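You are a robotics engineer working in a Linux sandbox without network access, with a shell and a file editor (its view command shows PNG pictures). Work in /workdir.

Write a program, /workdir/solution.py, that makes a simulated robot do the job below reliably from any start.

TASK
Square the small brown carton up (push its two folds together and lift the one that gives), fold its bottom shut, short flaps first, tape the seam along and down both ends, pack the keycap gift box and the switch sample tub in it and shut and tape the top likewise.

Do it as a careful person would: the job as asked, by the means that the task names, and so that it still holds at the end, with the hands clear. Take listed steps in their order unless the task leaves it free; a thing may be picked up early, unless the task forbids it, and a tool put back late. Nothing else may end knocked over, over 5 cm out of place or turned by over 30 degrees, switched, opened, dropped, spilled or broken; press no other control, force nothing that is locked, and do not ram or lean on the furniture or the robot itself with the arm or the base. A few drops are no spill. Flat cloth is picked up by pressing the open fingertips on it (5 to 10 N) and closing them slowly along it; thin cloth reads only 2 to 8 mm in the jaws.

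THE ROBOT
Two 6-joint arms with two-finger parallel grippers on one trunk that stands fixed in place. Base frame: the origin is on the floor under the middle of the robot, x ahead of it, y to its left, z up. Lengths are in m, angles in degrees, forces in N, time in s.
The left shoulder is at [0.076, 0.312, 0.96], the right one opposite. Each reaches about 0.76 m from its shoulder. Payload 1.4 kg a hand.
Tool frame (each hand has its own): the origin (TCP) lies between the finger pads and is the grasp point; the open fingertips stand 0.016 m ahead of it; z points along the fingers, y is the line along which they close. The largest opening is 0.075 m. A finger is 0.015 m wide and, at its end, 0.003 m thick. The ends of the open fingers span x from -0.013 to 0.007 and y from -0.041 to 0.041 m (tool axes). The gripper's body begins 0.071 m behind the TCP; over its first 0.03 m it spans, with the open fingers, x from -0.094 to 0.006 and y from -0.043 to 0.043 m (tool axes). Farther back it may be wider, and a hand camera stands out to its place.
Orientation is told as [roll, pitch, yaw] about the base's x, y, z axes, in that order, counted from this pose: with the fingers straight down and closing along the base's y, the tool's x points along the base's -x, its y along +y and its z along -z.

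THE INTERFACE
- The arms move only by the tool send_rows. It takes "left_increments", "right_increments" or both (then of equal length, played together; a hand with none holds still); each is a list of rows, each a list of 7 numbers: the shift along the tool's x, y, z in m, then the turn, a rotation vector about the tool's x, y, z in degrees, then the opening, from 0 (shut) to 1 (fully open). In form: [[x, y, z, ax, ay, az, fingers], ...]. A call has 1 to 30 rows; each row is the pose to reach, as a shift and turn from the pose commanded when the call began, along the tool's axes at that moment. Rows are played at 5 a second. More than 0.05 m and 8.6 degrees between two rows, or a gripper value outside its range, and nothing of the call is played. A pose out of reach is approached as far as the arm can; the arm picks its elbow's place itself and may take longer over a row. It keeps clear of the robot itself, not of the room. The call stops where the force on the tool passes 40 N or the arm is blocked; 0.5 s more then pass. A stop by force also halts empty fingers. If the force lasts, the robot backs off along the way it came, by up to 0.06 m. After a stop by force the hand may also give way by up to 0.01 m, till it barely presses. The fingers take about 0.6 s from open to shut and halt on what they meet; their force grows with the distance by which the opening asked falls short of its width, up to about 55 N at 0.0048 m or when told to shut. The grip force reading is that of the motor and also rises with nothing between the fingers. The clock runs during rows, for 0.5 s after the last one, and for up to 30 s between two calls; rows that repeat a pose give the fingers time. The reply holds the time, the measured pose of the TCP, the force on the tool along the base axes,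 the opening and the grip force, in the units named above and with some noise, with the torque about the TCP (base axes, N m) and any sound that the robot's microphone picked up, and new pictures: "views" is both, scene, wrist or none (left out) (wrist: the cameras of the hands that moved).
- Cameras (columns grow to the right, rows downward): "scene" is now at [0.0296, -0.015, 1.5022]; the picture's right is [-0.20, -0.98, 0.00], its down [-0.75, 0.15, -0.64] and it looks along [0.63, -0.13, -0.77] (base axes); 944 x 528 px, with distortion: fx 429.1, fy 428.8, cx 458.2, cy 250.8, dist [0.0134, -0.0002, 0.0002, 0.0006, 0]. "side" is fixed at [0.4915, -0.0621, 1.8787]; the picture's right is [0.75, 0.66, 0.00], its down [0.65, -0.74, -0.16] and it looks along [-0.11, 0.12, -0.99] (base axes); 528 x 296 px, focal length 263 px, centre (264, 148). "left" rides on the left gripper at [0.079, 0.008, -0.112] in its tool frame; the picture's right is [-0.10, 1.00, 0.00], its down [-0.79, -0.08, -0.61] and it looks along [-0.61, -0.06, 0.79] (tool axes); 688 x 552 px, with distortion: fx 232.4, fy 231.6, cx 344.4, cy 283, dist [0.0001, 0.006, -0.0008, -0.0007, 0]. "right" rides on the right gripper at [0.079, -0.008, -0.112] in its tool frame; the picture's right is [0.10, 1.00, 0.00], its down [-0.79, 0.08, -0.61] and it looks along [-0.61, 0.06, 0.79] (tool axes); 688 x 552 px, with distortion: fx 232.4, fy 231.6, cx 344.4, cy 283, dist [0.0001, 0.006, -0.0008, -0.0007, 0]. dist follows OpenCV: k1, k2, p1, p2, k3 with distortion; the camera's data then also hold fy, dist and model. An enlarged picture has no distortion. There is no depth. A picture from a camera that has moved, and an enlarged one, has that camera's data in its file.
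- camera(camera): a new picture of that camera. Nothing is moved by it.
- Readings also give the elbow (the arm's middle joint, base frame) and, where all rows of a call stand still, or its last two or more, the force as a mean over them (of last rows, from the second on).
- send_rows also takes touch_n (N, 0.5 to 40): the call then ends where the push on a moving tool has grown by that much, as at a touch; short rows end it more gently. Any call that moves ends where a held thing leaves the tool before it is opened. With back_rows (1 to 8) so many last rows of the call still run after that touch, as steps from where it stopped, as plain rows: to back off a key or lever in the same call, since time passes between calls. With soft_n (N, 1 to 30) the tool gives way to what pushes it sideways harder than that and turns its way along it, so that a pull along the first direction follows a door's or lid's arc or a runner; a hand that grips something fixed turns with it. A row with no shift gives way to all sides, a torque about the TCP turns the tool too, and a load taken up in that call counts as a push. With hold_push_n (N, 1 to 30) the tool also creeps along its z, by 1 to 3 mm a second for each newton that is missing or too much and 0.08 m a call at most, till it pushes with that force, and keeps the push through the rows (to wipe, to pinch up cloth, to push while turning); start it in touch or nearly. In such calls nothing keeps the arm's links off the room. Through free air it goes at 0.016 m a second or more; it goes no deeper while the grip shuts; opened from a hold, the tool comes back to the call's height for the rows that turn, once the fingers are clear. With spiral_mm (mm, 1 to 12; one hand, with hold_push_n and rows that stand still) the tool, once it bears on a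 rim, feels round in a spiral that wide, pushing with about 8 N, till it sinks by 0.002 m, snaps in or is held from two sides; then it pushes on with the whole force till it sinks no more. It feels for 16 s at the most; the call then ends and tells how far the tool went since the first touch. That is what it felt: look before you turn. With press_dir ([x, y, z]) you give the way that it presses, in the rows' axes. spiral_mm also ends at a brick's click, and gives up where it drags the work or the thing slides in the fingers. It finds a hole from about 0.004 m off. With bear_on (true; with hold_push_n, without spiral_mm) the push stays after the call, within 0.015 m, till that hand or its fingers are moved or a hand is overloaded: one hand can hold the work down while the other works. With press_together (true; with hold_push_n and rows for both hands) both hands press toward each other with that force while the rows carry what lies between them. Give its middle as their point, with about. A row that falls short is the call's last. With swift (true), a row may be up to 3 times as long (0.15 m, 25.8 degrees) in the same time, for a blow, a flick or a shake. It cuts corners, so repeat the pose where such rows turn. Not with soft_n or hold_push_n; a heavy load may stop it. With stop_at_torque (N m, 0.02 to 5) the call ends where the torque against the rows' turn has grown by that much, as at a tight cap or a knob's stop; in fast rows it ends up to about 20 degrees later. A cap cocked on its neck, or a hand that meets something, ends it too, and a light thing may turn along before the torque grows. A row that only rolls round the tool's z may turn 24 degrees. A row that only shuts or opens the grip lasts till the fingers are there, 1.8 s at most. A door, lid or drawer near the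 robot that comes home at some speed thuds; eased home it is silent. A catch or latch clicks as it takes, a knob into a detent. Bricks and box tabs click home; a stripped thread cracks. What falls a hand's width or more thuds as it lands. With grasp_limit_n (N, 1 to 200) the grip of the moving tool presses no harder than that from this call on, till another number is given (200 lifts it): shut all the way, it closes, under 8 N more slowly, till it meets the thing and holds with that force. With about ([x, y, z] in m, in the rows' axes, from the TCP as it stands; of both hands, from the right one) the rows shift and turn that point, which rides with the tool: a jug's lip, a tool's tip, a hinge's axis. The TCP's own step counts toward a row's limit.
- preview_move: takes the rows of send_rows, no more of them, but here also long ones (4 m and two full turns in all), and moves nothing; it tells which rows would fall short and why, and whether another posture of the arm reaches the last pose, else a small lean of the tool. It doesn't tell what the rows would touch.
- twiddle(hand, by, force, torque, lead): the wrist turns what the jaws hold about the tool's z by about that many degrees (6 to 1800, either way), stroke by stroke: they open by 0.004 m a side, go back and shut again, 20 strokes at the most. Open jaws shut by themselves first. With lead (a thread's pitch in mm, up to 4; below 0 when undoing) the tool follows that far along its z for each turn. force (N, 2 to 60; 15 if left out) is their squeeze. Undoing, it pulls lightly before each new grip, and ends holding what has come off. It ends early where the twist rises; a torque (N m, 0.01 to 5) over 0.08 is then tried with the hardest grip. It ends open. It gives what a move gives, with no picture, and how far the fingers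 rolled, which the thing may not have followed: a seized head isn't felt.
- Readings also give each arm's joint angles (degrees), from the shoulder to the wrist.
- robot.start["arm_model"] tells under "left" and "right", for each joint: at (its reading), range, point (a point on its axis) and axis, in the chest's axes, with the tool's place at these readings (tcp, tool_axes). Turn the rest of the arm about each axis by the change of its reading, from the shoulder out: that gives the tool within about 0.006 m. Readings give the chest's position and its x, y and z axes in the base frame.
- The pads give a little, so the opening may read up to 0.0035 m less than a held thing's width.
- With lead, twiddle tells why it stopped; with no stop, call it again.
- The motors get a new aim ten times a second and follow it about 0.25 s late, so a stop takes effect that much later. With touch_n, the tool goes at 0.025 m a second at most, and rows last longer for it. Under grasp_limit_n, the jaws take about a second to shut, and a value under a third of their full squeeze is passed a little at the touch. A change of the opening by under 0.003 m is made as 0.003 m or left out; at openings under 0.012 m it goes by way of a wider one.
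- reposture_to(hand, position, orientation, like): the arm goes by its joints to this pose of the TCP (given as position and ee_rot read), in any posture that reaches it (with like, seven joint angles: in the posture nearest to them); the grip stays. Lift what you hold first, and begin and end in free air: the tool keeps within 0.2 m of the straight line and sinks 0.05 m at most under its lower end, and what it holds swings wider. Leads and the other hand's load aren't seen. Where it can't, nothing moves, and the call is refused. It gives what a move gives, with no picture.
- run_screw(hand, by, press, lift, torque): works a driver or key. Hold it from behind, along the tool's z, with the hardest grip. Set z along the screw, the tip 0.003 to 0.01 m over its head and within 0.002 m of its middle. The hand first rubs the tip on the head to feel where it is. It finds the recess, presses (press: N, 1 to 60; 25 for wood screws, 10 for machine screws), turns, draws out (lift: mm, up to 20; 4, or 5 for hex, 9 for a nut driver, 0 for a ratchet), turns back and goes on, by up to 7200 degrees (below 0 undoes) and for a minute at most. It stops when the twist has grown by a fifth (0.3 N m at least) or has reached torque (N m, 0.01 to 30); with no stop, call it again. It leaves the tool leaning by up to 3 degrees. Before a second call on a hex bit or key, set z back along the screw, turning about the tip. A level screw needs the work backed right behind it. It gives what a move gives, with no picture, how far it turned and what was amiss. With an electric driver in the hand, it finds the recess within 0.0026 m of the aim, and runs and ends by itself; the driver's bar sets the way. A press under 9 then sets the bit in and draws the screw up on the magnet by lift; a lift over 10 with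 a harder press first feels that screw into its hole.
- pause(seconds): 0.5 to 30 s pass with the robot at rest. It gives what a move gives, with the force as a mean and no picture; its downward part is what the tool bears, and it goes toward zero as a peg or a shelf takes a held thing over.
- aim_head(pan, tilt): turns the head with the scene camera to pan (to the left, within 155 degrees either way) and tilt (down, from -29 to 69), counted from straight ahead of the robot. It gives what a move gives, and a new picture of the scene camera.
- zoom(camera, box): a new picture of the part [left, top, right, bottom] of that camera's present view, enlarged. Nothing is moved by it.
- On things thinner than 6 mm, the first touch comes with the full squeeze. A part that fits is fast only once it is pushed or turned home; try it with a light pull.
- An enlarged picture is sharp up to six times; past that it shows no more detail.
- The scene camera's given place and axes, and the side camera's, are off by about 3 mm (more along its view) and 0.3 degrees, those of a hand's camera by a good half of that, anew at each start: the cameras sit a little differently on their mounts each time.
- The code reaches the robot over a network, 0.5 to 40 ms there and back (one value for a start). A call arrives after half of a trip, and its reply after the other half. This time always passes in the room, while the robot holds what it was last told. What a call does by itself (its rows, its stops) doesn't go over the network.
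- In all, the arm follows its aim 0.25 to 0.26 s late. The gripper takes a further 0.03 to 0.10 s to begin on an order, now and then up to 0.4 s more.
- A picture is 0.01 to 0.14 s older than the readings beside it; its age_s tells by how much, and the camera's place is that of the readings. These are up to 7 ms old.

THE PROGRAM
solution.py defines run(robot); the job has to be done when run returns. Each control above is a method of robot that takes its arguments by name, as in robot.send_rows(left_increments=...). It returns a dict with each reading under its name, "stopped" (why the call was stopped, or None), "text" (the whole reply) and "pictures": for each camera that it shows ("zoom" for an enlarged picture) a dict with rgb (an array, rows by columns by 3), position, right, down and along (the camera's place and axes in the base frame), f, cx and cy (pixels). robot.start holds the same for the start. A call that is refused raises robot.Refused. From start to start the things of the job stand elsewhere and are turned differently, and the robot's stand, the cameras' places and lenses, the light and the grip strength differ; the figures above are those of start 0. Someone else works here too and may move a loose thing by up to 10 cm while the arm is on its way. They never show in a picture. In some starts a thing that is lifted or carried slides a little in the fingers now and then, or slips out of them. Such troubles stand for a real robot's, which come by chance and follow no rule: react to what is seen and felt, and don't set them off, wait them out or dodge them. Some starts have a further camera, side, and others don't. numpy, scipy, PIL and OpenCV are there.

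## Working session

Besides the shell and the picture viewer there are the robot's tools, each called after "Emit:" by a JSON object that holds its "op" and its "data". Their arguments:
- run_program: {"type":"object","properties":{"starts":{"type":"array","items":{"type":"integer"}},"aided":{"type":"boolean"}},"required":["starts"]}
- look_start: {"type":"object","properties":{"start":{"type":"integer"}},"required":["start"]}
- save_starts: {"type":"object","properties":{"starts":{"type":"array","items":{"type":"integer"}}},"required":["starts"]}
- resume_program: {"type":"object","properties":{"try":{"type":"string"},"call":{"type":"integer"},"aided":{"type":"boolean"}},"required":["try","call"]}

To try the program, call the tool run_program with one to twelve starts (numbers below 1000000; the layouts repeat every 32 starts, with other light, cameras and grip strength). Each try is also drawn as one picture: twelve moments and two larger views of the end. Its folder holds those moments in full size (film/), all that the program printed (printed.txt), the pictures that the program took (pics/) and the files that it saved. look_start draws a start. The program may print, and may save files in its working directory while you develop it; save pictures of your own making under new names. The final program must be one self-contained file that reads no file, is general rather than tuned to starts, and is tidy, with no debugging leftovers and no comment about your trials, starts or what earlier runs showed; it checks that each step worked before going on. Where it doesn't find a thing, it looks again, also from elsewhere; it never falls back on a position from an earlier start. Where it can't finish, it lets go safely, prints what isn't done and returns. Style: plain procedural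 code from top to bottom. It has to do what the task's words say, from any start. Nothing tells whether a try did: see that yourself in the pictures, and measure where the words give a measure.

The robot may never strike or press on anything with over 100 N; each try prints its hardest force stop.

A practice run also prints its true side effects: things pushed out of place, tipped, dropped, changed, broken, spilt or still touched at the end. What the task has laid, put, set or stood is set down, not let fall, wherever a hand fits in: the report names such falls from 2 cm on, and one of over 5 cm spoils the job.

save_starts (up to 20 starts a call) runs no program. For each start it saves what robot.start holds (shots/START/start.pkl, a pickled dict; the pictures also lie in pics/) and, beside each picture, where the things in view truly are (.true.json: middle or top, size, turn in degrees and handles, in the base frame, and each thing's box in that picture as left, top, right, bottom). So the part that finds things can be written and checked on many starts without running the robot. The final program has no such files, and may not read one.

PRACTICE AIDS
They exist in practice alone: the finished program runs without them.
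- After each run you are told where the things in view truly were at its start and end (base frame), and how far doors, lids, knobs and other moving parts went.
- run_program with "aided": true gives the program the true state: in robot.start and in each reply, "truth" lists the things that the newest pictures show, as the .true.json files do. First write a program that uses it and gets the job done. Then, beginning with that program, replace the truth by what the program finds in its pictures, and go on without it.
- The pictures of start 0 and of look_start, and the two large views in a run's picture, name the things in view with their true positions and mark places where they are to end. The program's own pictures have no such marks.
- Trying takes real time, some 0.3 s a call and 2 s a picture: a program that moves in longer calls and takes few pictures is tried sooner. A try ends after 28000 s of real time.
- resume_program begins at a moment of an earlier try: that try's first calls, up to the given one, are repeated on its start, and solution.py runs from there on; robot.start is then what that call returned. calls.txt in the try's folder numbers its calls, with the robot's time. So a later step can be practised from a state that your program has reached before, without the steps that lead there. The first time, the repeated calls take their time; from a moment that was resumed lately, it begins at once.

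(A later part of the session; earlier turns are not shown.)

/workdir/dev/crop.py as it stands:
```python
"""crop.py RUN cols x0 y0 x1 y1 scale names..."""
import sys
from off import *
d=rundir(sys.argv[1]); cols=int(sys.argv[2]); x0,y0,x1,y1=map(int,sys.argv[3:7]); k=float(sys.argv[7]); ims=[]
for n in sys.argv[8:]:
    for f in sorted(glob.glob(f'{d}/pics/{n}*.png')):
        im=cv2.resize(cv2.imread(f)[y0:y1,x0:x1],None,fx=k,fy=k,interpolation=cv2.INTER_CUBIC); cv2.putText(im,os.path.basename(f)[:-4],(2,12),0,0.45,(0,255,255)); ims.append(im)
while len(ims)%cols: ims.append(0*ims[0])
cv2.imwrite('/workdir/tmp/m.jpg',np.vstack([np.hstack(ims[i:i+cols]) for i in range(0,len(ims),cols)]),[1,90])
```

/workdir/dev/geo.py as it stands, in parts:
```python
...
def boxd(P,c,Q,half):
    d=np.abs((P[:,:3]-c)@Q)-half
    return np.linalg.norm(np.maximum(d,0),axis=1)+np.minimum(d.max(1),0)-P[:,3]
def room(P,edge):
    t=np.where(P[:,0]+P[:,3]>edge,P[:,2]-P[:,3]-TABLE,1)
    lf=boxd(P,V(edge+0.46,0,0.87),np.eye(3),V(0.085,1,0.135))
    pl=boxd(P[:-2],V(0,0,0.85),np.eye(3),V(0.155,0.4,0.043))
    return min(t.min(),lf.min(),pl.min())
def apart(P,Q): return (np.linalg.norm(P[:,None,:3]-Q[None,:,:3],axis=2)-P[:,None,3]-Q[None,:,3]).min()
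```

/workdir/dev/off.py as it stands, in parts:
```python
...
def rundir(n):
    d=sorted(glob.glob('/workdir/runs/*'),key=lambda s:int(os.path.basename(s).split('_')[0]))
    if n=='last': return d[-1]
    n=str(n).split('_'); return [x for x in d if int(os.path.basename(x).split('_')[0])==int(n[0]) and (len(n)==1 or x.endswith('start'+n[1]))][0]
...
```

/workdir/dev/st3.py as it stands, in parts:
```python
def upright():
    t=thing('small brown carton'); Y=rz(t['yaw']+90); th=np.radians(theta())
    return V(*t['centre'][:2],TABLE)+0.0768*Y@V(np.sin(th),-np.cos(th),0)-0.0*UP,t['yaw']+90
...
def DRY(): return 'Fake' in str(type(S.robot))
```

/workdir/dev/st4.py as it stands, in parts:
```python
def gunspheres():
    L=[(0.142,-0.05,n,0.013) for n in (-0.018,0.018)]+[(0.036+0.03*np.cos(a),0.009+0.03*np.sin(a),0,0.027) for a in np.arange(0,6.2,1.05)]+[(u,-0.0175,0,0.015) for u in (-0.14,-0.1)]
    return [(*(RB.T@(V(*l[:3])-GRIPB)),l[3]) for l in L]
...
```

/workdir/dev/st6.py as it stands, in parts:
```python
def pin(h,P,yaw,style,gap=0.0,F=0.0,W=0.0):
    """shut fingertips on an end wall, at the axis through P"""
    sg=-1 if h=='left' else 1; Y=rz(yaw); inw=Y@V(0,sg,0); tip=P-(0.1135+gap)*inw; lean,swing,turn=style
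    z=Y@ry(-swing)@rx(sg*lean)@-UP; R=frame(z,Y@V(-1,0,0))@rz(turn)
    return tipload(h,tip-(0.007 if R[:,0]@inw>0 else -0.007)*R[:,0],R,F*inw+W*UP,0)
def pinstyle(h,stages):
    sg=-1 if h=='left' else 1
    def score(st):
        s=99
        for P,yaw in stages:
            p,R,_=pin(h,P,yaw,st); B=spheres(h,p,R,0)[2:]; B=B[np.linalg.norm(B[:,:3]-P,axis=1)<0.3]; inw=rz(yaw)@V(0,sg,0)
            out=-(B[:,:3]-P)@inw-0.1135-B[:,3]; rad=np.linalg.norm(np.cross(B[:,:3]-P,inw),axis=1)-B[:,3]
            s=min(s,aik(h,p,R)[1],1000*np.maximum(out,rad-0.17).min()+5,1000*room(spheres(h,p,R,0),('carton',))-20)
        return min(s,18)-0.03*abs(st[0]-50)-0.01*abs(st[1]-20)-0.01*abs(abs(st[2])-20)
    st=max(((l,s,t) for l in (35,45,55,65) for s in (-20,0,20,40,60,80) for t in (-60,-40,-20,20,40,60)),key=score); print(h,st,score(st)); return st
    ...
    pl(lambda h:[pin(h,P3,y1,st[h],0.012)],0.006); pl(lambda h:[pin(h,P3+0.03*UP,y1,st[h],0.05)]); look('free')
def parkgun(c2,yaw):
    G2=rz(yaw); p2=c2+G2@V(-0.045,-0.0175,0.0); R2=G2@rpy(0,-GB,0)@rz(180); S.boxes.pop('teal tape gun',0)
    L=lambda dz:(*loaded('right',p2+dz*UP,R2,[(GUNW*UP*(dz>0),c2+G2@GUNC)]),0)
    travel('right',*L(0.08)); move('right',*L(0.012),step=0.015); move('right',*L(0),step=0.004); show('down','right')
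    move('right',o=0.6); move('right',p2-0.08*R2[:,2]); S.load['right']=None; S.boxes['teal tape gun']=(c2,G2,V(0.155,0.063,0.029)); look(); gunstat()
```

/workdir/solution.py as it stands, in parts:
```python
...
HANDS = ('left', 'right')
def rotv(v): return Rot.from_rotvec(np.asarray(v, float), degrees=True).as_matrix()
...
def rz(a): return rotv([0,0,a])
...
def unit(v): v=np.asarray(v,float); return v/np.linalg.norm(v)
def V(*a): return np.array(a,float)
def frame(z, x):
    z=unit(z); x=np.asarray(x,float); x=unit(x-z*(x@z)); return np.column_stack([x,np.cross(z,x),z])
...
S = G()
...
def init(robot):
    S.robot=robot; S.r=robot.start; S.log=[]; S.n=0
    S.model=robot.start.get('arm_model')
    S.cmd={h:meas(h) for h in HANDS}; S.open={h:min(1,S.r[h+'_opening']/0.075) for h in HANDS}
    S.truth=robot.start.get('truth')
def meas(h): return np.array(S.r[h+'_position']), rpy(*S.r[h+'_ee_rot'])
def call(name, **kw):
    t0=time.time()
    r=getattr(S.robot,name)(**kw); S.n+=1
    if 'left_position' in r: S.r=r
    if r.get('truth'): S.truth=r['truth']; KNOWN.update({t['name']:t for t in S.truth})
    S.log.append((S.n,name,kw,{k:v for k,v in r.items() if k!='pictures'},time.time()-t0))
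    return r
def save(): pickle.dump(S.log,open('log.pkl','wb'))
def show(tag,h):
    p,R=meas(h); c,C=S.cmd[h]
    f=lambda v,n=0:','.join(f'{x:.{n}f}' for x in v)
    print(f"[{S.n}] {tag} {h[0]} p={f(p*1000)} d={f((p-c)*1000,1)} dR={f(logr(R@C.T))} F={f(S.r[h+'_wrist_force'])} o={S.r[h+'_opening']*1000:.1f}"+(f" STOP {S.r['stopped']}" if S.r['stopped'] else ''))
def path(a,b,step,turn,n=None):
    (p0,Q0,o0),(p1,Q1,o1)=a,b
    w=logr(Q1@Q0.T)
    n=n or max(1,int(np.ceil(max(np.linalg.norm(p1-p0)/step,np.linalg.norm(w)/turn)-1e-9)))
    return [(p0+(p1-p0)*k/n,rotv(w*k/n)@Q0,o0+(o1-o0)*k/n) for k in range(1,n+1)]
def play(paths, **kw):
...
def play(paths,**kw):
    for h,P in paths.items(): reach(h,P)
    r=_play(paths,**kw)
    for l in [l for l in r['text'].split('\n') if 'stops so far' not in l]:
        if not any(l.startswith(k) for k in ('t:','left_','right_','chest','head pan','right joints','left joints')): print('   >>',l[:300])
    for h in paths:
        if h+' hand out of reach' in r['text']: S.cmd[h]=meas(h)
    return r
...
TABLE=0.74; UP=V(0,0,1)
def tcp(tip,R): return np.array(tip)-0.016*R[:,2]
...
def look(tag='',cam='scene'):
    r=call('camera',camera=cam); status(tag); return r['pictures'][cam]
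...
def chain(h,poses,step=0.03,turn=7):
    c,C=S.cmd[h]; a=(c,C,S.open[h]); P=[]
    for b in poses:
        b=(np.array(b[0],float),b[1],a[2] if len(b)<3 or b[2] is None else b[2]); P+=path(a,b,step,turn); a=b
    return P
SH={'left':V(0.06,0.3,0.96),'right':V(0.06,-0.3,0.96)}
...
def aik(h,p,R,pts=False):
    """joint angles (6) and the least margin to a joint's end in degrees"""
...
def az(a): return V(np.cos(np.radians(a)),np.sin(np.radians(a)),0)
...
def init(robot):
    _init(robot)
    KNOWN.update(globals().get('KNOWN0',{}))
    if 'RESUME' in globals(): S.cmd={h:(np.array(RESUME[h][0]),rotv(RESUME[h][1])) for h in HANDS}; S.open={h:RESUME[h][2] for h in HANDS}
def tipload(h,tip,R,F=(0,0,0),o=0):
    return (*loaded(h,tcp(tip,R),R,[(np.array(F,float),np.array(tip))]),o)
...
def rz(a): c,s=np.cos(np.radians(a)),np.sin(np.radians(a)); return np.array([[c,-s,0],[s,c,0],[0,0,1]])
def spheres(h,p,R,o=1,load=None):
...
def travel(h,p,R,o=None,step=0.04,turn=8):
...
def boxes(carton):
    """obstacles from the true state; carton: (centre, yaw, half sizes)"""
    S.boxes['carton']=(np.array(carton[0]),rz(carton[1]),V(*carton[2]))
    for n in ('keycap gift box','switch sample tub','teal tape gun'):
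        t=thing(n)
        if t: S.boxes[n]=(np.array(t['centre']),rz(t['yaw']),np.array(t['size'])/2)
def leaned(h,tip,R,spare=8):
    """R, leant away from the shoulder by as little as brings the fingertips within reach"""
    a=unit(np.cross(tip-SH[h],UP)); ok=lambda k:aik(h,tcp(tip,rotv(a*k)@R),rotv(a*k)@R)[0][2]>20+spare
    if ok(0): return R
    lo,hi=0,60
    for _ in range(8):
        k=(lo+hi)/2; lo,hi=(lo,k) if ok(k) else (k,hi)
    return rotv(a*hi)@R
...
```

```bash
cd /workdir/dev; cat > /workdir/tmp/t3.py <<'E'
import sys; sys.path.insert(0,'/workdir/dev')
from off import *
for f in ('st1','st2','st3','st4','st6'): exec(open(f'/workdir/dev/{f}.py').read())
def ev(h,P,yaw,st):
    sg=-1 if h=='left' else 1
    p,R,_=pin(h,P,yaw,st); A=spheres(h,p,R,0); B=A[2:]; inw=rz(yaw)@V(0,sg,0)
    out=-(B[:,:3]-P)@inw-0.1135-B[:,3]; rad=np.linalg.norm(np.cross(B[:,:3]-P,inw),axis=1)-B[:,3]
    return aik(h,p,R)[1],1000*np.maximum(out,rad-0.17).min(),1000*room(A)
for tag,P,yaw in (('W',V(0.407,-0.147,0.839),60),('W0',V(0.435,-0.1,0.839),60),('W45',V(0.39,-0.1,0.839),45),('W30',V(0.37,-0.06,0.839),30),('P1',V(0.35,-0.03,0.845),10),('P2',V(0.41,-0.03,0.925),10),('P3',V(0.45,-0.03,0.873),10)):
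  for h in HANDS:
    res=[(ev(h,P,yaw,(l,s,t)),(l,s,t)) for l in (25,35,45,55,65) for s in (-20,0,20,40,60,80) for t in range(-180,180,30)]
    res.sort(key=lambda r:-min(r[0][0],r[0][1]+5,r[0][2]-20))
    print(tag,h,[(np.round(a).astype(int).tolist(),b) for a,b in res[:4]])
E
python3 /workdir/tmp/t3.py
```

```text
W left [([48, 7, 46], (45, -20, 150)), ([11, 7, 38], (45, -20, 0)), ([42, 6, 43], (55, -20, 120)), ([42, 12, 28], (55, -20, 150))]
W right [([23, 2, 45], (25, 60, 120)), ([6, 0, 35], (25, 20, 150)), ([21, -4, 64], (25, 40, 150)), ([6, -5, 25], (25, 80, -60))]
W0 left [([39, 12, 37], (45, -20, -180)), ([34, 12, 44], (55, -20, 150)), ([50, 12, 36], (45, 0, -180)), ([20, 10, 40], (35, -20, -150))]
W0 right [([25, 2, 28], (25, 60, 120)), ([2, -3, 26], (35, 60, 150)), ([23, -4, 34], (25, 40, 150)), ([7, -5, 25], (25, 80, -60))]
W45 left [([19, 10, 36], (65, -20, 90)), ([26, 8, 46], (35, 0, 0)), ([36, 8, 32], (35, -20, -180)), ([30, 7, 42], (45, -20, 0))]
W45 right [([22, 10, 38], (35, 60, 90)), ([22, 10, 71], (35, 60, 0)), ([15, 12, 71], (45, 40, 150)), ([33, 9, 75], (35, 40, 120))]
W30 left [([24, 16, 68], (55, -20, -30)), ([22, 13, 75], (45, 0, -30)), ([18, 20, 38], (65, -20, -30)), ([32, 13, 85], (45, -20, -30))]
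W30 right [([26, 22, 46], (55, 40, 60)), ([25, 20, 71], (55, 40, 30)), ([31, 19, 66], (45, 40, 60)), ([26, 19, 43], (55, 40, 90))]
P1 left [([28, 21, 63], (65, 0, -30)), ([29, 20, 58], (65, 0, 0)), ([27, 19, 69], (55, 0, -60)), ([23, 21, 62], (65, 20, -30))]
P1 right [([35, 22, 72], (55, 0, 90)), ([27, 24, 50], (65, 0, 90)), ([27, 22, 46], (65, 0, 120)), ([26, 22, 46], (65, 0, 60))]
P2 left [([29, 23, 128], (65, 40, -30)), ([32, 21, 143], (65, 20, -30)), ([34, 21, 108], (65, 40, 0)), ([27, 21, 143], (65, 0, -30))]
P2 right [([26, 22, 132], (55, 40, 60)), ([31, 21, 120], (55, 20, 60)), ([31, 20, 139], (55, 20, 90)), ([26, 20, 139], (55, 40, 30))]
P3 left [([30, 23, 84], (65, 40, -30)), ([32, 21, 91], (65, 20, -30)), ([36, 21, 116], (65, 40, 0)), ([27, 21, 91], (65, 0, -30))]
P3 right [([26, 22, 80], (55, 40, 60)), ([31, 21, 80], (55, 20, 60)), ([31, 20, 93], (55, 20, 90)), ([26, 20, 99], (55, 40, 30))]
```

```bash
cd /workdir/dev; cat > /workdir/tmp/t3.py <<'E'
import sys; sys.path.insert(0,'/workdir/dev')
from off import *
for f in ('st1','st2','st3','st4','st6'): exec(open(f'/workdir/dev/{f}.py').read())
def ev(h,st,yaw,F):
    out=[]
    for e in (0.23,0.28,0.33):
        S.edge=e; c=V(e+0.155,-0.10,0.83); P=V(*c[:2],0.839)-0.055*az(yaw)
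        p,R,_=pin(h,P,yaw,st,0,F); A=spheres(h,p,R,0); far=A[np.linalg.norm(A[:,:3]-p,axis=1)>0.035]
        out.append((min(aik(h,p,R)[1],aik(h,*pin(h,P+0.02*UP,yaw,st,0.04)[:2])[1]),1000*boxd(far,c,rz(yaw),V(0.079,0.1135,0.09)).min(),1000*room(A)))
    return np.min(out,0)
for yaw in (62,50):
  for h in HANDS:
    res=[(ev(h,(l,s,t),yaw,7),(l,s,t)) for l in (15,25,35,45,55) for s in (-30,-15,0,20,40,50,60,70) for t in range(-180,180,30)]
    res.sort(key=lambda r:-min(r[0][0],r[0][1]-5,r[0][2]-20))
    print(yaw,h,[(np.round(a).astype(int).tolist(),b) for a,b in res[:7]])
E
python3 /workdir/tmp/t3.py
```

```text
62 left [([60, 1, 22], (35, 0, 150)), ([40, -2, 18], (35, -30, -180)), ([-6, 2, 12], (55, 0, 0)), ([53, -3, 14], (35, -15, -180)), ([30, -3, 20], (25, 20, 150)), ([45, -4, 14], (45, -15, 150)), ([52, -4, 32], (35, -15, 150))]
62 right [([26, 17, 48], (15, 60, 150)), ([18, 16, 70], (15, 50, 150)), ([17, 12, 25], (15, 70, 120)), ([13, 8, 37], (15, 70, 150)), ([6, 7, 70], (15, 70, 0)), ([1, 17, 47], (15, 60, 120)), ([-1, 9, 85], (15, 40, 150))]
50 left [([10, 1, 20], (55, 0, 0)), ([40, 3, 15], (45, 0, 150)), ([-1, 0, 19], (45, 20, 0)), ([46, -2, 13], (25, 20, 120)), ([50, -2, 32], (35, 0, 150)), ([13, -1, 12], (15, 40, 120)), ([15, -3, 22], (55, -15, 0))]
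50 right [([18, 21, 46], (25, 60, 90)), ([16, 23, 87], (15, 70, 30)), ([18, 21, 62], (25, 50, 150)), ([17, 21, 65], (25, 50, 120)), ([16, 20, 62], (15, 70, 60)), ([15, 22, 41], (25, 70, 60)), ([14, 21, 88], (25, 70, 0))]
```

```bash
cd /workdir/dev; python3 - <<'E'
s=open('st6.py').read()
a=s.index('def pinstyle'); b=s.index('def parkgun')
s=s[:a]+'''def slide(c0,y0,c1,y1,top,N=4):
    def on(h,k,up=0,N=0):
        sg=1 if h=='left' else -1; Y=rz(y0+(y1-y0)*k); tip=V(*(c0+(c1-c0)*k)[:2],top+up)+Y@V(-0.04*(h=='right')+0.04*(h=='left'),sg*0.08,0)
        out=unit((tip-SH[h])*V(1,1,0)); R=leaned(h,tip,frame(-UP+0.3*out+0.3*Y@V(0,-sg,0),-out),14)
        return tipload(h,tip-0.005*R[:,0],R,-N*UP,0)
    for h in HANDS: travel(h,*on(h,0,0.03))
    play({h:chain(h,[on(h,0,0,N)],0.006) for h in HANDS}); look('on'); [show('on',h) for h in HANDS]
    print('apart',min(apart(*[spheres(h,*on(h,k)) for h in HANDS]) for k in (0,0.5,1)))
    for K in np.array_split(np.linspace(0,1,25)[1:],2): play({h:[on(h,k,0,N) for k in K] for h in HANDS}); look('slid'); [show('on',h) for h in HANDS]
    play({h:chain(h,[on(h,1,0.01),on(h,1,0.04)],0.01) for h in HANDS}); look('off')
def tipover(c,yaw,p=0.055,deep=0.08,F=7):
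    P0=V(*c[:2],TABLE+0.179-deep)-p*az(yaw); y1=10; R=np.hypot(0.078+p,0.179-deep)
    P2=V(S.edge+0.13,-0.03,TABLE+R+0.02); P3=V(S.edge+0.17,-0.03,TABLE+0.078+p)
    st={'left':(58,15,-30),'right':(55,25,70)}
    pl=lambda f,step=0.03,**k:play({h:chain(h,f(h),step) for h in HANDS},**k)
    for h in HANDS: travel(h,*pin(h,P0+0.02*UP,yaw,st[h],0.04))
    pl(lambda h:[pin(h,P0,yaw,st[h],0.012)],0.02); look('near'); [show('near',h) for h in HANDS]
    pl(lambda h:[pin(h,P0,yaw,st[h],F=F)],0.005); look('held'); [show('held',h) for h in HANDS]
    H=lambda h,P,y:pin(h,P,y,st[h],F=F,W=0.45)
    def line2(Pa,ya,Pb,yb,n):
        play({h:[H(h,Pa+(Pb-Pa)*k,ya+(yb-ya)*k) for k in np.linspace(0,1,n+1)[1:]] for h in HANDS}); look(f'{Pb.round(3)}')
    Pm=(P0+P2)/2; line2(P0,yaw,Pm,y1,10); line2(Pm,y1,P2,y1,14); call('pause',seconds=2); look('wait'); [show('up',h) for h in HANDS]
    line2(P2,y1,P3,y1,12); [show('down',h) for h in HANDS]
    pl(lambda h:[pin(h,P3,y1,st[h],0.012)],0.006); pl(lambda h:[pin(h,P3+0.03*UP,y1,st[h],0.05)]); look('free')
'''+s[b:]
open('st6.py','w').write(s)
E
cat > e7.py <<'E'
def run(robot):
    init(robot)
    try:
        look(); c,yaw=upright(); S.load['right']=gunspheres(); boxes((c+0.09*UP,yaw,(0.078,0.113,0.09)))
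        parkgun(V(0.5667,-0.5244,0.769),38)
        c1=V(S.edge+0.15,-0.03,TABLE); slide(c,yaw,c1,10,0.919); c,yaw=(c1,10) if DRY() else upright()
        if yaw>35: return
        boxes((c+0.09*UP,yaw,(0.078,0.113,0.09))); tipover(c,yaw)
    finally:
        save()
E
./go.sh "st1.py st2.py st3.py st4.py st5.py st6.py e7.py" 54_18 150
```

```text
[7]  C=396,-165,866 y-30 t90 Kbf=90.5 Fbf=90.4 Lbf=94.2 Rbf=96.6 Ktf=1.1 Ftf=1.2 Kw=92.6 Lw=87.4 Rw=87.4
 gun ([0.467, -0.437, 1.008], -46.0, 92, [[0.449, -0.413, 1.098]]) []
UNREACH right 26 27 [ 0.4908 -0.1773  0.9651] [12. -6. 15.] [12. 55. 28. 93. 77. -4.]

    with contextlib.redirect_stdout(buf): runpy.run_path('/workdir/solution.py')['run'](f)
  File "/workdir/solution.py", line 551, in run
  File "/workdir/solution.py", line 522, in slide
  File "/workdir/solution.py", line 283, in travel
  File "/workdir/solution.py", line 124, in play
  File "/workdir/solution.py", line 175, in reach
 RuntimeError('unreachable')
```

```bash
cd /workdir/dev; python3 - <<'E'
s=open('lib0.py').read()
s=s.replace("ok=lambda k:aik(h,tcp(tip,rotv(a*k)@R),rotv(a*k)@R)[0][2]>20+spare","ok=lambda k:(lambda q:q[2]>20+spare and q[3]<88-spare/2)(aik(h,tcp(tip,rotv(a*k)@R),rotv(a*k)@R)[0])")
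open('lib0.py','w').write(s)
E
./go.sh "st1.py st2.py st3.py st4.py st5.py st6.py e7.py" 54_18 150
```

```text
[15] on l p=448,66,928 d=-1.3,0.1,-0.0 dR=-0,0,-0 F=-1,0,-1 o=0.0
[15] on r p=395,-118,934 d=-7.0,6.9,3.7 dR=2,3,-1 F=-0,1,-2 o=0.0
[17] off C=396,-165,866 y-30 t90 Kbf=90.5 Fbf=90.4 Lbf=94.2 Rbf=96.6 Ktf=1.1 Ftf=1.2 Kw=92.6 Lw=87.4 Rw=87.4

    with contextlib.redirect_stdout(buf): runpy.run_path('/workdir/solution.py')['run'](f)
  File "/workdir/solution.py", line 553, in run
  File "/workdir/solution.py", line 532, in tipover
  File "/workdir/solution.py", line 281, in travel
 RuntimeError('no way for right 0.04111007584795576 -0.05482588562289019')
```

```bash
cd /workdir/dev; sed -i "s/        if t: S.boxes\[n\]=/        if t and t['centre'][2]<0.8: S.boxes[n]=/" lib0.py; ./go.sh "st1.py st2.py st3.py st4.py st5.py st6.py e7.py" 54_18 150
```

```text
dry ok 34 calls 48 s; margins {'left': 31, 'right': 2}
```

Emit:
{"op": "resume_program", "data": {"try": "054_start18", "call": 150, "aided": true}}

```text
start 18: the program ran to its end; ended at 313 s after 34 calls; force stops 0; side effects: none; picture: runs/055_start18/film.png
truly, at the start (base frame, m): small brown carton middle [0.476, -0.118, 0.742], turned -89.0 degrees; keycap gift box middle [0.51, 0.196, 0.758], turned -162.0 degrees; small brown carton inside top [0.431, -0.119, 0.818], turned -89.0 degrees; switch sample tub middle [0.338, 0.175, 0.761], turned 173.0 degrees; small brown carton front bottom flap middle [0.387, -0.119, 0.742], turned to 0.0 degrees (shut 90.0, open 0.0); small brown carton left bottom flap middle [0.39, -0.084, 0.748], turned to 0.0 degrees (shut 90.0, open 0.0); small brown carton back bottom flap middle [0.389, -0.269, 0.751], turned to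 0.0 degrees (shut 90.0, open 0.0); small brown carton left wall middle [0.475, -0.083, 0.748], turned to 2.0 degrees (shut 90.0, open 0.0); small brown carton back wall middle [0.478, -0.268, 0.751], turned to 178.0 degrees (shut 90.0, open 0.0); small brown carton left top flap middle [0.56, -0.082, 0.748], turned to 0.0 degrees (shut 90.0, open 0.0); small brown carton front top flap middle [0.565, -0.117, 0.742], turned to 0.0 degrees (shut 90.0, open 0.0); small brown carton back top flap middle [0.567, -0.267, 0.751], turned to 0.0 degrees (shut 90.0, open 0.0); folded green t-shirt middle [0.436, 0.514, 0.77], turned -89.0 degrees; folded green t-shirt middle [0.433, 0.505, 0.75], turned -91.0 degrees; macro pad leaflet middle [0.721, -0.2, 0.873], turned 90.0 degrees; teal tape gun middle [0.554, -0.506, 0.769], turned 3.0 degrees
truly, at the end (base frame, m): small brown carton middle [0.361, -0.057, 0.866], turned -73.0 degrees; keycap gift box middle [0.51, 0.204, 0.758], turned -167.0 degrees; small brown carton inside top [0.434, -0.034, 0.911], turned -73.0 degrees; switch sample tub middle [0.338, 0.175, 0.761], turned 173.0 degrees; small brown carton right wall middle [0.468, -0.144, 0.866], turned to 87.4 degrees (shut 90.0, open 0.0); small brown carton left wall middle [0.403, 0.07, 0.866], turned to 87.4 degrees (shut 90.0, open 0.0); small brown carton right bottom flap middle [0.458, -0.107, 0.909], turned to 96.6 degrees (shut 90.0, open 0.0); small brown carton left bottom flap middle [0.412, 0.033, 0.91], turned to 94.2 degrees (shut 90.0, open 0.0); small brown carton left top flap middle [0.403, 0.07, 0.782], turned to -0.0 degrees (shut 90.0, open 0.0); small brown carton right top flap middle [0.468, -0.144, 0.782], turned to -0.0 degrees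 (shut 90.0, open 0.0); small brown carton back bottom flap middle [0.473, -0.029, 0.917], turned to 90.4 degrees (shut 90.0, open 0.0); small brown carton front bottom flap middle [0.397, -0.045, 0.917], turned to 90.4 degrees (shut 90.0, open 0.0); small brown carton back wall middle [0.51, -0.018, 0.866], turned to 92.6 degrees (shut 90.0, open 0.0); small brown carton back top flap middle [0.509, -0.018, 0.778], turned to 1.4 degrees (shut 90.0, open 0.0); small brown carton front top flap middle [0.36, -0.057, 0.778], turned to -0.8 degrees (shut 90.0, open 0.0); macro pad leaflet middle [0.721, -0.2, 0.873], turned 90.0 degrees
truly, parts that move: small brown carton front bottom flap turns from 90 (shut) to 0 (open) degrees: 0 at the start, 0 to 90.4 on the way, 90.4 at the end; small brown carton left bottom flap turns from 90 (shut) to 0 (open) degrees: 0 at the start, 0 to 94.2 on the way, 94.2 at the end; small brown carton back bottom flap turns from 90 (shut) to 0 (open) degrees: 0 at the start, 0 to 90.5 on the way, 90.4 at the end; small brown carton left wall turns from 90 (shut) to 0 (open) degrees: 2 at the start, 2 to 87.4 on the way, 87.4 at the end; small brown carton back wall turns from 90 (shut) to 0 (open) degrees: 178 at the start, 92.6 to 178 on the way, 92.6 at the end; small brown carton left top flap turns from 90 (shut) to 0 (open) degrees: 0 at the start, 0 to 0 on the way, -0 at the end; small brown carton front top flap turns from 90 (shut) to 0 (open) degrees: 0 at the start, -1.5 to 5.8 on the way, -0.8 at the end; small brown carton back top flap turns from 90 (shut) to 0 (open) degrees: 0 at the start, -4.7 to 5.2 on the way, 1.4 at the end
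f=1.1 Ftf=1.2 Kw=92.6 Lw=87.4 Rw=87.4
[4] down r p=543,-569,770 d=1.3,-2.7,1.1 dR=-1,-0,0 F=0,-1,3 o=21.8
[7]  C=396,-165,866 y-30 t90 Kbf=90.5 Fbf=90.4 Lbf=94.2 Rbf=96.6 Ktf=1.1 Ftf=1.2 Kw=92.6 Lw=87.4 Rw=87.4
 gun ([0.572, -0.54, 0.769], 32.0, 0, [[0.502, -0.604, 0.769]]) []
[11] on C=396,-165,866 y-30 t90 Kbf=90.5 Fbf=90.4 Lbf=94.2 Rbf=96.6 Ktf=1.1 Ftf=1.2 Kw=92.6 Lw=87.4 Rw=87.4
[11] on l p=379,-18,933 d=1.9,-0.3,6.2 dR=-1,-1,0 F=0,-1,10 o=0.0
[11] on r p=493,-180,933 d=0.5,-1.0,2.4 dR=0,-0,0 F=-5,-0,0 o=0.0
apart 0.09889087433396548
[13] slid C=382,-125,866 y-45 t90 Kbf=90.5 Fbf=90.4 Lbf=94.2 Rbf=96.6 Ktf=4.5 Ftf=-1.5 Kw=92.6 Lw=87.4 Rw=87.4
[13] on l p=407,25,933 d=-4.1,-8.0,5.5 dR=-2,1,-0 F=-3,-1,6 o=0.0
[13] on r p=460,-159,933 d=10.9,2.0,2.9 dR=1,-2,0 F=5,-0,4 o=0.0
[15] slid C=362,-72,866 y-67 t90 Kbf=90.5 Fbf=90.4 Lbf=94.2 Rbf=96.6 Ktf=5.2 Ftf=-1.1 Kw=92.6 Lw=87.4 Rw=87.4
[15] on l p=443,60,933 d=-7.0,-5.8,5.0 dR=-2,2,-0 F=-2,-1,6 o=0.0
[15] on r p=416,-126,934 d=13.3,-1.2,4.6 dR=-0,-3,-0 F=4,-3,8 o=0.0
[17] off C=358,-69,866 y-69 t90 Kbf=90.5 Fbf=90.4 Lbf=94.2 Rbf=96.6 Ktf=1.1 Ftf=-0.8 Kw=92.6 Lw=87.4 Rw=87.4
[21] near C=358,-69,866 y-69 t90 Kbf=90.5 Fbf=90.4 Lbf=94.2 Rbf=96.6 Ktf=1.1 Ftf=-0.8 Kw=92.6 Lw=87.4 Rw=87.4
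[21] near l p=332,68,844 d=-0.3,-0.9,-0.1 dR=0,0,-0 F=-2,1,3 o=0.0
[21] near r p=429,-199,842 d=0.1,-0.6,-0.4 dR=-0,-0,0 F=3,-2,-1 o=0.0
[23] held C=360,-77,866 y-67 t90 Kbf=90.5 Fbf=90.4 Lbf=94.2 Rbf=96.6 Ktf=1.1 Ftf=-0.8 Kw=92.6 Lw=87.4 Rw=87.4
[23] held l p=342,53,856 d=0.1,0.6,-1.4 dR=0,0,0 F=-2,2,1 o=0.0
[23] held r p=420,-182,848 d=0.8,-1.1,-0.4 dR=-0,-0,0 F=3,-2,-1 o=0.0
[25] [ 0.395 -0.047  0.882] C=353,-65,866 y-71 t90 Kbf=90.5 Fbf=90.4 Lbf=94.2 Rbf=96.6 Ktf=1.0 Ftf=-0.8 Kw=92.6 Lw=87.4 Rw=87.4
[27] [ 0.41  -0.03   0.926] C=350,-59,866 y-73 t90 Kbf=90.5 Fbf=90.4 Lbf=94.2 Rbf=96.6 Ktf=1.0 Ftf=-0.8 Kw=92.6 Lw=87.4 Rw=87.4
[29] wait C=350,-59,866 y-73 t90 Kbf=90.5 Fbf=90.4 Lbf=94.2 Rbf=96.6 Ktf=1.0 Ftf=-0.8 Kw=92.6 Lw=87.4 Rw=87.4
[29] up l p=391,92,939 d=0.2,-0.1,-1.5 dR=0,-0,0 F=0,-1,-1 o=0.0
[29] up r p=426,-154,937 d=-0.2,-1.2,0.0 dR=-0,0,-0 F=-0,0,-2 o=0.0
[31] [ 0.45  -0.03   0.873] C=361,-56,866 y-73 t90 Kbf=90.4 Fbf=90.4 Lbf=94.2 Rbf=96.6 Ktf=1.4 Ftf=-0.8 Kw=92.6 Lw=87.4 Rw=87.4
[31] down l p=430,94,887 d=-0.3,1.7,-0.8 dR=0,0,0 F=-2,2,1 o=0.0
[31] down r p=466,-152,887 d=0.2,-0.9,3.0 dR=0,0,0 F=-2,-0,-0 o=0.0
[34] free C=361,-57,866 y-73 t90 Kbf=90.4 Fbf=90.4 Lbf=94.2 Rbf=96.6 Ktf=1.4 Ftf=-0.8 Kw=92.6 Lw=87.4 Rw=87.4
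```

```bash
cd /workdir/dev
python3 - <<'E'
s=open('st6.py').read()
a=s.index('def tipover'); b=s.index('def parkgun')
s=s[:a]+'''def tipover(c,yaw,p=0.055,deep=0.08,F=6):
    P0=V(*c[:2],TABLE+0.179-deep)-p*az(yaw); y1=10; R=np.hypot(0.078+p,0.179-deep)
    P2=V(S.edge+0.13,-0.03,TABLE+R+0.02); P3=V(S.edge+0.17,-0.03,TABLE+0.078+p)
    st={'left':(45,15,-30),'right':(42,30,70)}
    pl=lambda f,step=0.03,**k:play({h:chain(h,f(h),step) for h in HANDS},**k)
    for h in HANDS: travel(h,*pin(h,P0+0.02*UP,yaw,st[h],0.04))
    pl(lambda h:[pin(h,P0,yaw,st[h],0.012)],0.02); look('near'); g=0.0
    for i in range(5):
        pl(lambda h:[pin(h,P0,yaw,st[h],g,F=F)],0.005)
        e=np.mean([(meas(h)[0]-pin(h,P0,yaw,st[h],g)[0])@az(yaw+(90 if h=='left' else -90)) for h in HANDS]); g+=e; print('gap',g,e); [show('held',h) for h in HANDS]
        if e>-0.002: break
    look('held'); H=lambda h,P,y:pin(h,P,y,st[h],g,F=F,W=0.45)
    def line2(Pa,ya,Pb,yb,n):
        play({h:[H(h,Pa+(Pb-Pa)*k,ya+(yb-ya)*k) for k in np.linspace(0,1,n+1)[1:]] for h in HANDS}); look(f'{Pb.round(3)}')
    Pm=(P0+P2)/2; line2(P0,yaw,Pm,y1,10); line2(Pm,y1,P2,y1,14); call('pause',seconds=2); look('wait'); [show('up',h) for h in HANDS]
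    line2(P2,y1,P3,y1,12); [show('down',h) for h in HANDS]
    pl(lambda h:[pin(h,P3,y1,st[h],0.012)],0.006); pl(lambda h:[pin(h,P3+0.03*UP,y1,st[h],0.05)]); look('free')
'''+s[b:]
open('st6.py','w').write(s)
E
cat > e7.py <<'E'
def run(robot):
    init(robot)
    try:
        look(); c,yaw=upright(); boxes((c+0.09*UP,yaw,(0.078,0.113,0.09))); tipover(c,yaw)
    finally:
        save()
E
./go.sh "st1.py st2.py st3.py st4.py st5.py st6.py e7.py" 55_18 167
```

```text
dry ok 22 calls 28 s; margins {'left': 21, 'right': 30}
```

Emit:
{"op": "resume_program", "data": {"try": "055_start18", "call": 167, "aided": true}}

```text
start 18: the program ran to its end; ended at 314 s after 19 calls; force stops 0; side effects: none; picture: runs/056_start18/film.png
truly, at the start (base frame, m): small brown carton middle [0.476, -0.118, 0.742], turned -89.0 degrees; keycap gift box middle [0.51, 0.196, 0.758], turned -162.0 degrees; small brown carton inside top [0.431, -0.119, 0.818], turned -89.0 degrees; switch sample tub middle [0.338, 0.175, 0.761], turned 173.0 degrees; small brown carton front bottom flap middle [0.387, -0.119, 0.742], turned to 0.0 degrees (shut 90.0, open 0.0); small brown carton left bottom flap middle [0.39, -0.084, 0.748], turned to 0.0 degrees (shut 90.0, open 0.0); small brown carton back bottom flap middle [0.389, -0.269, 0.751], turned to 0.0 degrees (shut 90.0, open 0.0); small brown carton left wall middle [0.475, -0.083, 0.748], turned to 2.0 degrees (shut 90.0, open 0.0); small brown carton back wall middle [0.478, -0.268, 0.751], turned to 178.0 degrees (shut 90.0, open 0.0); small brown carton left top flap middle [0.56, -0.082, 0.748], turned to 0.0 degrees (shut 90.0, open 0.0); small brown carton front top flap middle [0.565, -0.117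, 0.742], turned to 0.0 degrees (shut 90.0, open 0.0); small brown carton back top flap middle [0.567, -0.267, 0.751], turned to 0.0 degrees (shut 90.0, open 0.0); folded green t-shirt middle [0.436, 0.514, 0.77], turned -89.0 degrees; folded green t-shirt middle [0.433, 0.505, 0.75], turned -91.0 degrees; macro pad leaflet middle [0.721, -0.2, 0.873], turned 90.0 degrees; teal tape gun middle [0.554, -0.506, 0.769], turned 3.0 degrees
truly, at the end (base frame, m): small brown carton middle [0.427, -0.042, 0.895], turned -63.0 degrees; keycap gift box middle [0.51, 0.204, 0.758], turned -167.0 degrees; small brown carton inside top [0.467, -0.021, 0.819], turned -63.0 degrees; switch sample tub middle [0.338, 0.175, 0.761], turned 173.0 degrees; small brown carton right wall middle [0.48, -0.144, 0.818], turned to 87.5 degrees (shut 90.0, open 0.0); small brown carton right top flap middle [0.405, -0.183, 0.819], turned to -0.0 degrees (shut 90.0, open 0.0); small brown carton left wall middle [0.377, 0.055, 0.818], turned to 87.5 degrees (shut 90.0, open 0.0); small brown carton left bottom flap middle [0.435, 0.042, 0.82], turned to 92.7 degrees (shut 90.0, open 0.0); small brown carton right bottom flap middle [0.501, -0.09, 0.817], turned to 95.7 degrees (shut 90.0, open 0.0); small brown carton front bottom flap middle [0.472, -0.019, 0.857], turned to 90.4 degrees (shut 90.0, open 0.0); small brown carton front top flap middle [0.348, -0.083, 0.896], turned to -0.5 degrees (shut 90.0, open 0.0); small brown carton left top flap middle [0.302, 0.016, 0.818], turned to 0.0 degrees (shut 90.0, open 0.0); small brown carton back bottom flap middle [0.475, -0.024, 0.78], turned to 90.4 degrees (shut 90.0, open 0.0); small brown carton back wall middle [0.43, -0.047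, 0.742], turned to 92.5 degrees (shut 90.0, open 0.0); small brown carton back top flap middle [0.351, -0.088, 0.742], turned to 0.9 degrees (shut 90.0, open 0.0); macro pad leaflet middle [0.721, -0.2, 0.873], turned 90.0 degrees
truly, parts that move: small brown carton front bottom flap turns from 90 (shut) to 0 (open) degrees: 0 at the start, 0 to 90.4 on the way, 90.4 at the end; small brown carton left bottom flap turns from 90 (shut) to 0 (open) degrees: 0 at the start, 0 to 94.2 on the way, 92.7 at the end; small brown carton back bottom flap turns from 90 (shut) to 0 (open) degrees: 0 at the start, 0 to 90.5 on the way, 90.4 at the end; small brown carton left wall turns from 90 (shut) to 0 (open) degrees: 2 at the start, 2 to 87.5 on the way, 87.5 at the end; small brown carton back wall turns from 90 (shut) to 0 (open) degrees: 178 at the start, 92.5 to 178 on the way, 92.5 at the end; small brown carton left top flap turns from 90 (shut) to 0 (open) degrees: 0 at the start, 0 to 0 on the way, 0 at the end; small brown carton front top flap turns from 90 (shut) to 0 (open) degrees: 0 at the start, -1.5 to 1.2 on the way, -0.5 at the end; small brown carton back top flap turns from 90 (shut) to 0 (open) degrees: 0 at the start, 0 to 5.2 on the way, 0.9 at the end
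[1]  C=358,-69,866 y-69 t90 Kbf=90.5 Fbf=90.4 Lbf=94.2 Rbf=96.6 Ktf=1.1 Ftf=-0.8 Kw=92.6 Lw=87.4 Rw=87.4
[5] near C=358,-69,866 y-69 t90 Kbf=90.5 Fbf=90.4 Lbf=94.2 Rbf=96.6 Ktf=1.1 Ftf=-0.8 Kw=92.6 Lw=87.4 Rw=87.4
gap -0.0060904783299733515 -0.0060904783299733515
[6] held l p=341,51,857 d=-3.6,4.6,-7.7 dR=1,1,0 F=-3,6,2 o=0.0
[6] held r p=418,-182,850 d=3.9,-3.3,-1.7 dR=-1,-1,-0 F=1,-4,-1 o=0.0
gap -0.007258365741934631 -0.00116788741196128
[7] held l p=342,48,856 d=-4.7,7.5,-8.9 dR=2,2,0 F=-7,11,4 o=0.0
[7] held r p=421,-182,846 d=9.9,-8.4,-5.6 dR=-3,-3,-1 F=5,-10,-0 o=0.0
[8] held C=362,-79,866 y-67 t90 Kbf=90.5 Fbf=90.4 Lbf=94.2 Rbf=96.6 Ktf=1.1 Ftf=-0.7 Kw=92.6 Lw=87.4 Rw=87.4
[10] [ 0.395 -0.047  0.882] C=383,-54,905 y-75 t107 Kbf=90.5 Fbf=90.4 Lbf=94.2 Rbf=96.6 Ktf=1.0 Ftf=-0.7 Kw=92.6 Lw=87.4 Rw=87.4
[12] [ 0.41  -0.03   0.926] C=426,-41,895 y-62 t180 Kbf=90.4 Fbf=90.4 Lbf=92.9 Rbf=95.9 Ktf=1.0 Kw=92.5 Lw=87.5 Rw=87.5
[14] wait C=426,-41,895 y-62 t180 Kbf=90.4 Fbf=90.4 Lbf=92.9 Rbf=95.9 Ktf=1.0 Kw=92.5 Lw=87.5 Rw=87.5
[14] up l p=395,82,948 d=1.1,1.1,1.0 dR=-0,-0,0 F=-1,-1,-1 o=0.0
[14] up r p=421,-145,938 d=0.7,-2.3,-2.6 dR=-1,-0,-0 F=-0,-0,-1 o=0.0
[16] [ 0.45  -0.03   0.873] C=427,-41,895 y-63 t180 Kbf=90.4 Fbf=90.4 Lbf=92.8 Rbf=95.7 Ktf=1.0 Kw=92.5 Lw=87.5 Rw=87.5
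[16] down l p=434,78,901 d=0.6,-2.2,7.0 dR=-2,-1,-1 F=-3,2,5 o=0.0
[16] down r p=459,-138,903 d=-1.4,4.2,15.5 dR=4,-1,1 F=-3,-0,6 o=0.0
[19] free C=427,-42,895 y-63 t180 Kbf=90.4 Fbf=90.4 Lbf=92.7 Rbf=95.7 Ktf=0.9 Kw=92.5 Lw=87.5 Rw=87.5
```

```bash
cd /workdir/dev; ls ../runs/056_start18/pics | grep png | tr '\n' ' '; python3 crop.py last 3 330 190 570 380 2.2 '2*'; python3 - <<'E'
from off import *
L=pickle.load(open(rundir('last')+'/log.pkl','rb'))
for n,name,kw,r,dt in L:
    if n in(9,11): print(n,r['left_position'],r['right_position'],r['left_wrist_force'],r['right_wrist_force'],r['text'][-200:])
    if n in (8,10,12): print([(t['name'][19:],t['centre'],t['yaw'],t['tilt']) for t in r['truth'] if 'wall' in t['name']])
E
```

```text
207_scene.png 208_scene.png 212_scene.png 215_scene.png 217_scene.png 219_scene.png 221_scene.png 223_scene.png 226_scene.png Traceback (most recent call last):
  File "<stdin>", line 5, in <module>
KeyError: 'yaw'
```

View /workdir/tmp/m.jpg

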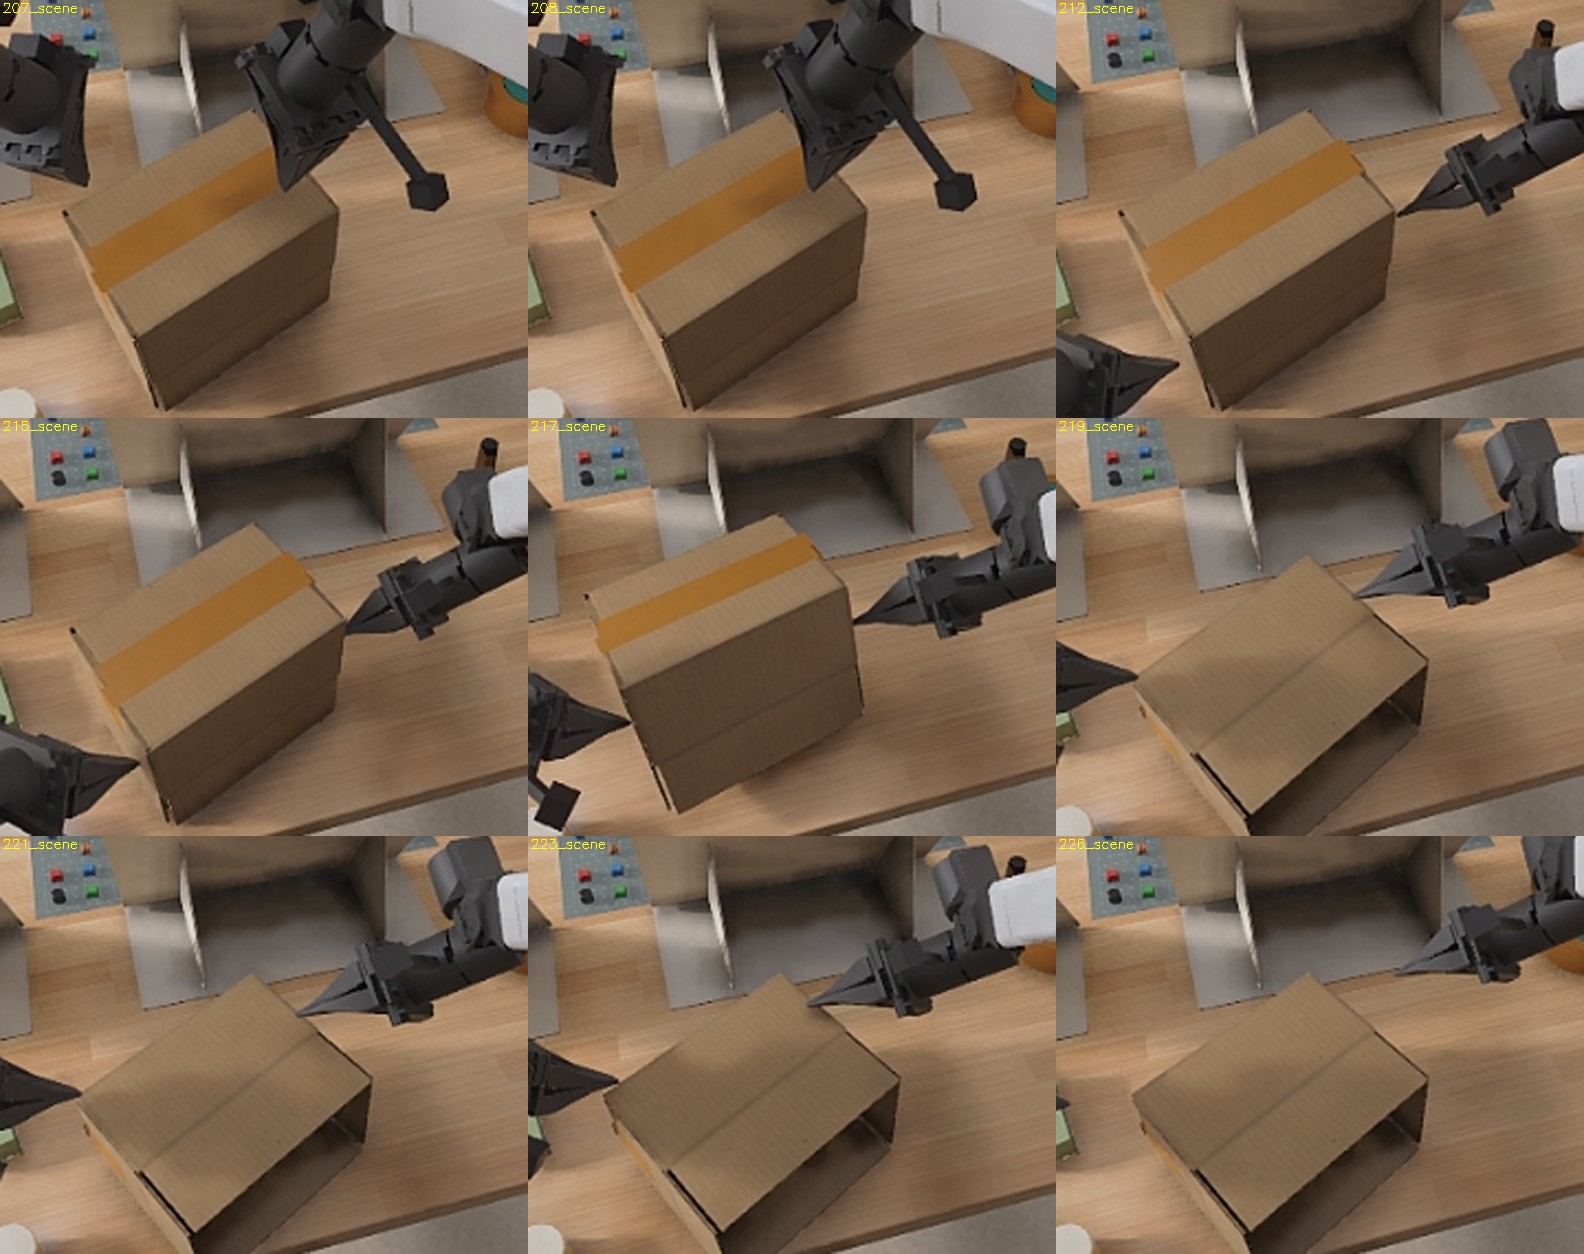

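```bash
cd /workdir/dev
python3 - <<'E'
s=open('st6.py').read()
s=s.replace("look('held'); H=","look('held'); [look('',h) for h in HANDS]; H=")
s=s.replace("Pm=(P0+P2)/2; line2(P0,yaw,Pm,y1,10); line2(Pm,y1,P2,y1,14); call('pause',seconds=2); look('wait'); [show('up',h) for h in HANDS]",
"""for a,b in ((0,0.4),(0.4,0.6),(0.6,0.8),(0.8,1)): line2(P0+(P2-P0)*a,yaw+(y1-yaw)*a,P0+(P2-P0)*b,yaw+(y1-yaw)*b,8)
    call('pause',seconds=2); look('wait'); [show('up',h) for h in HANDS]; [look('',h) for h in HANDS]""")
open('st6.py','w').write(s)
E
sed -i 's/tipover(c,yaw)/tipover(c,yaw,0.025,0.075,5)/' e7.py
./go.sh "st1.py st2.py st3.py st4.py st5.py st6.py e7.py" 55_18 167
```

```text
dry ok 30 calls 29 s; margins {'left': 19, 'right': 32}
```

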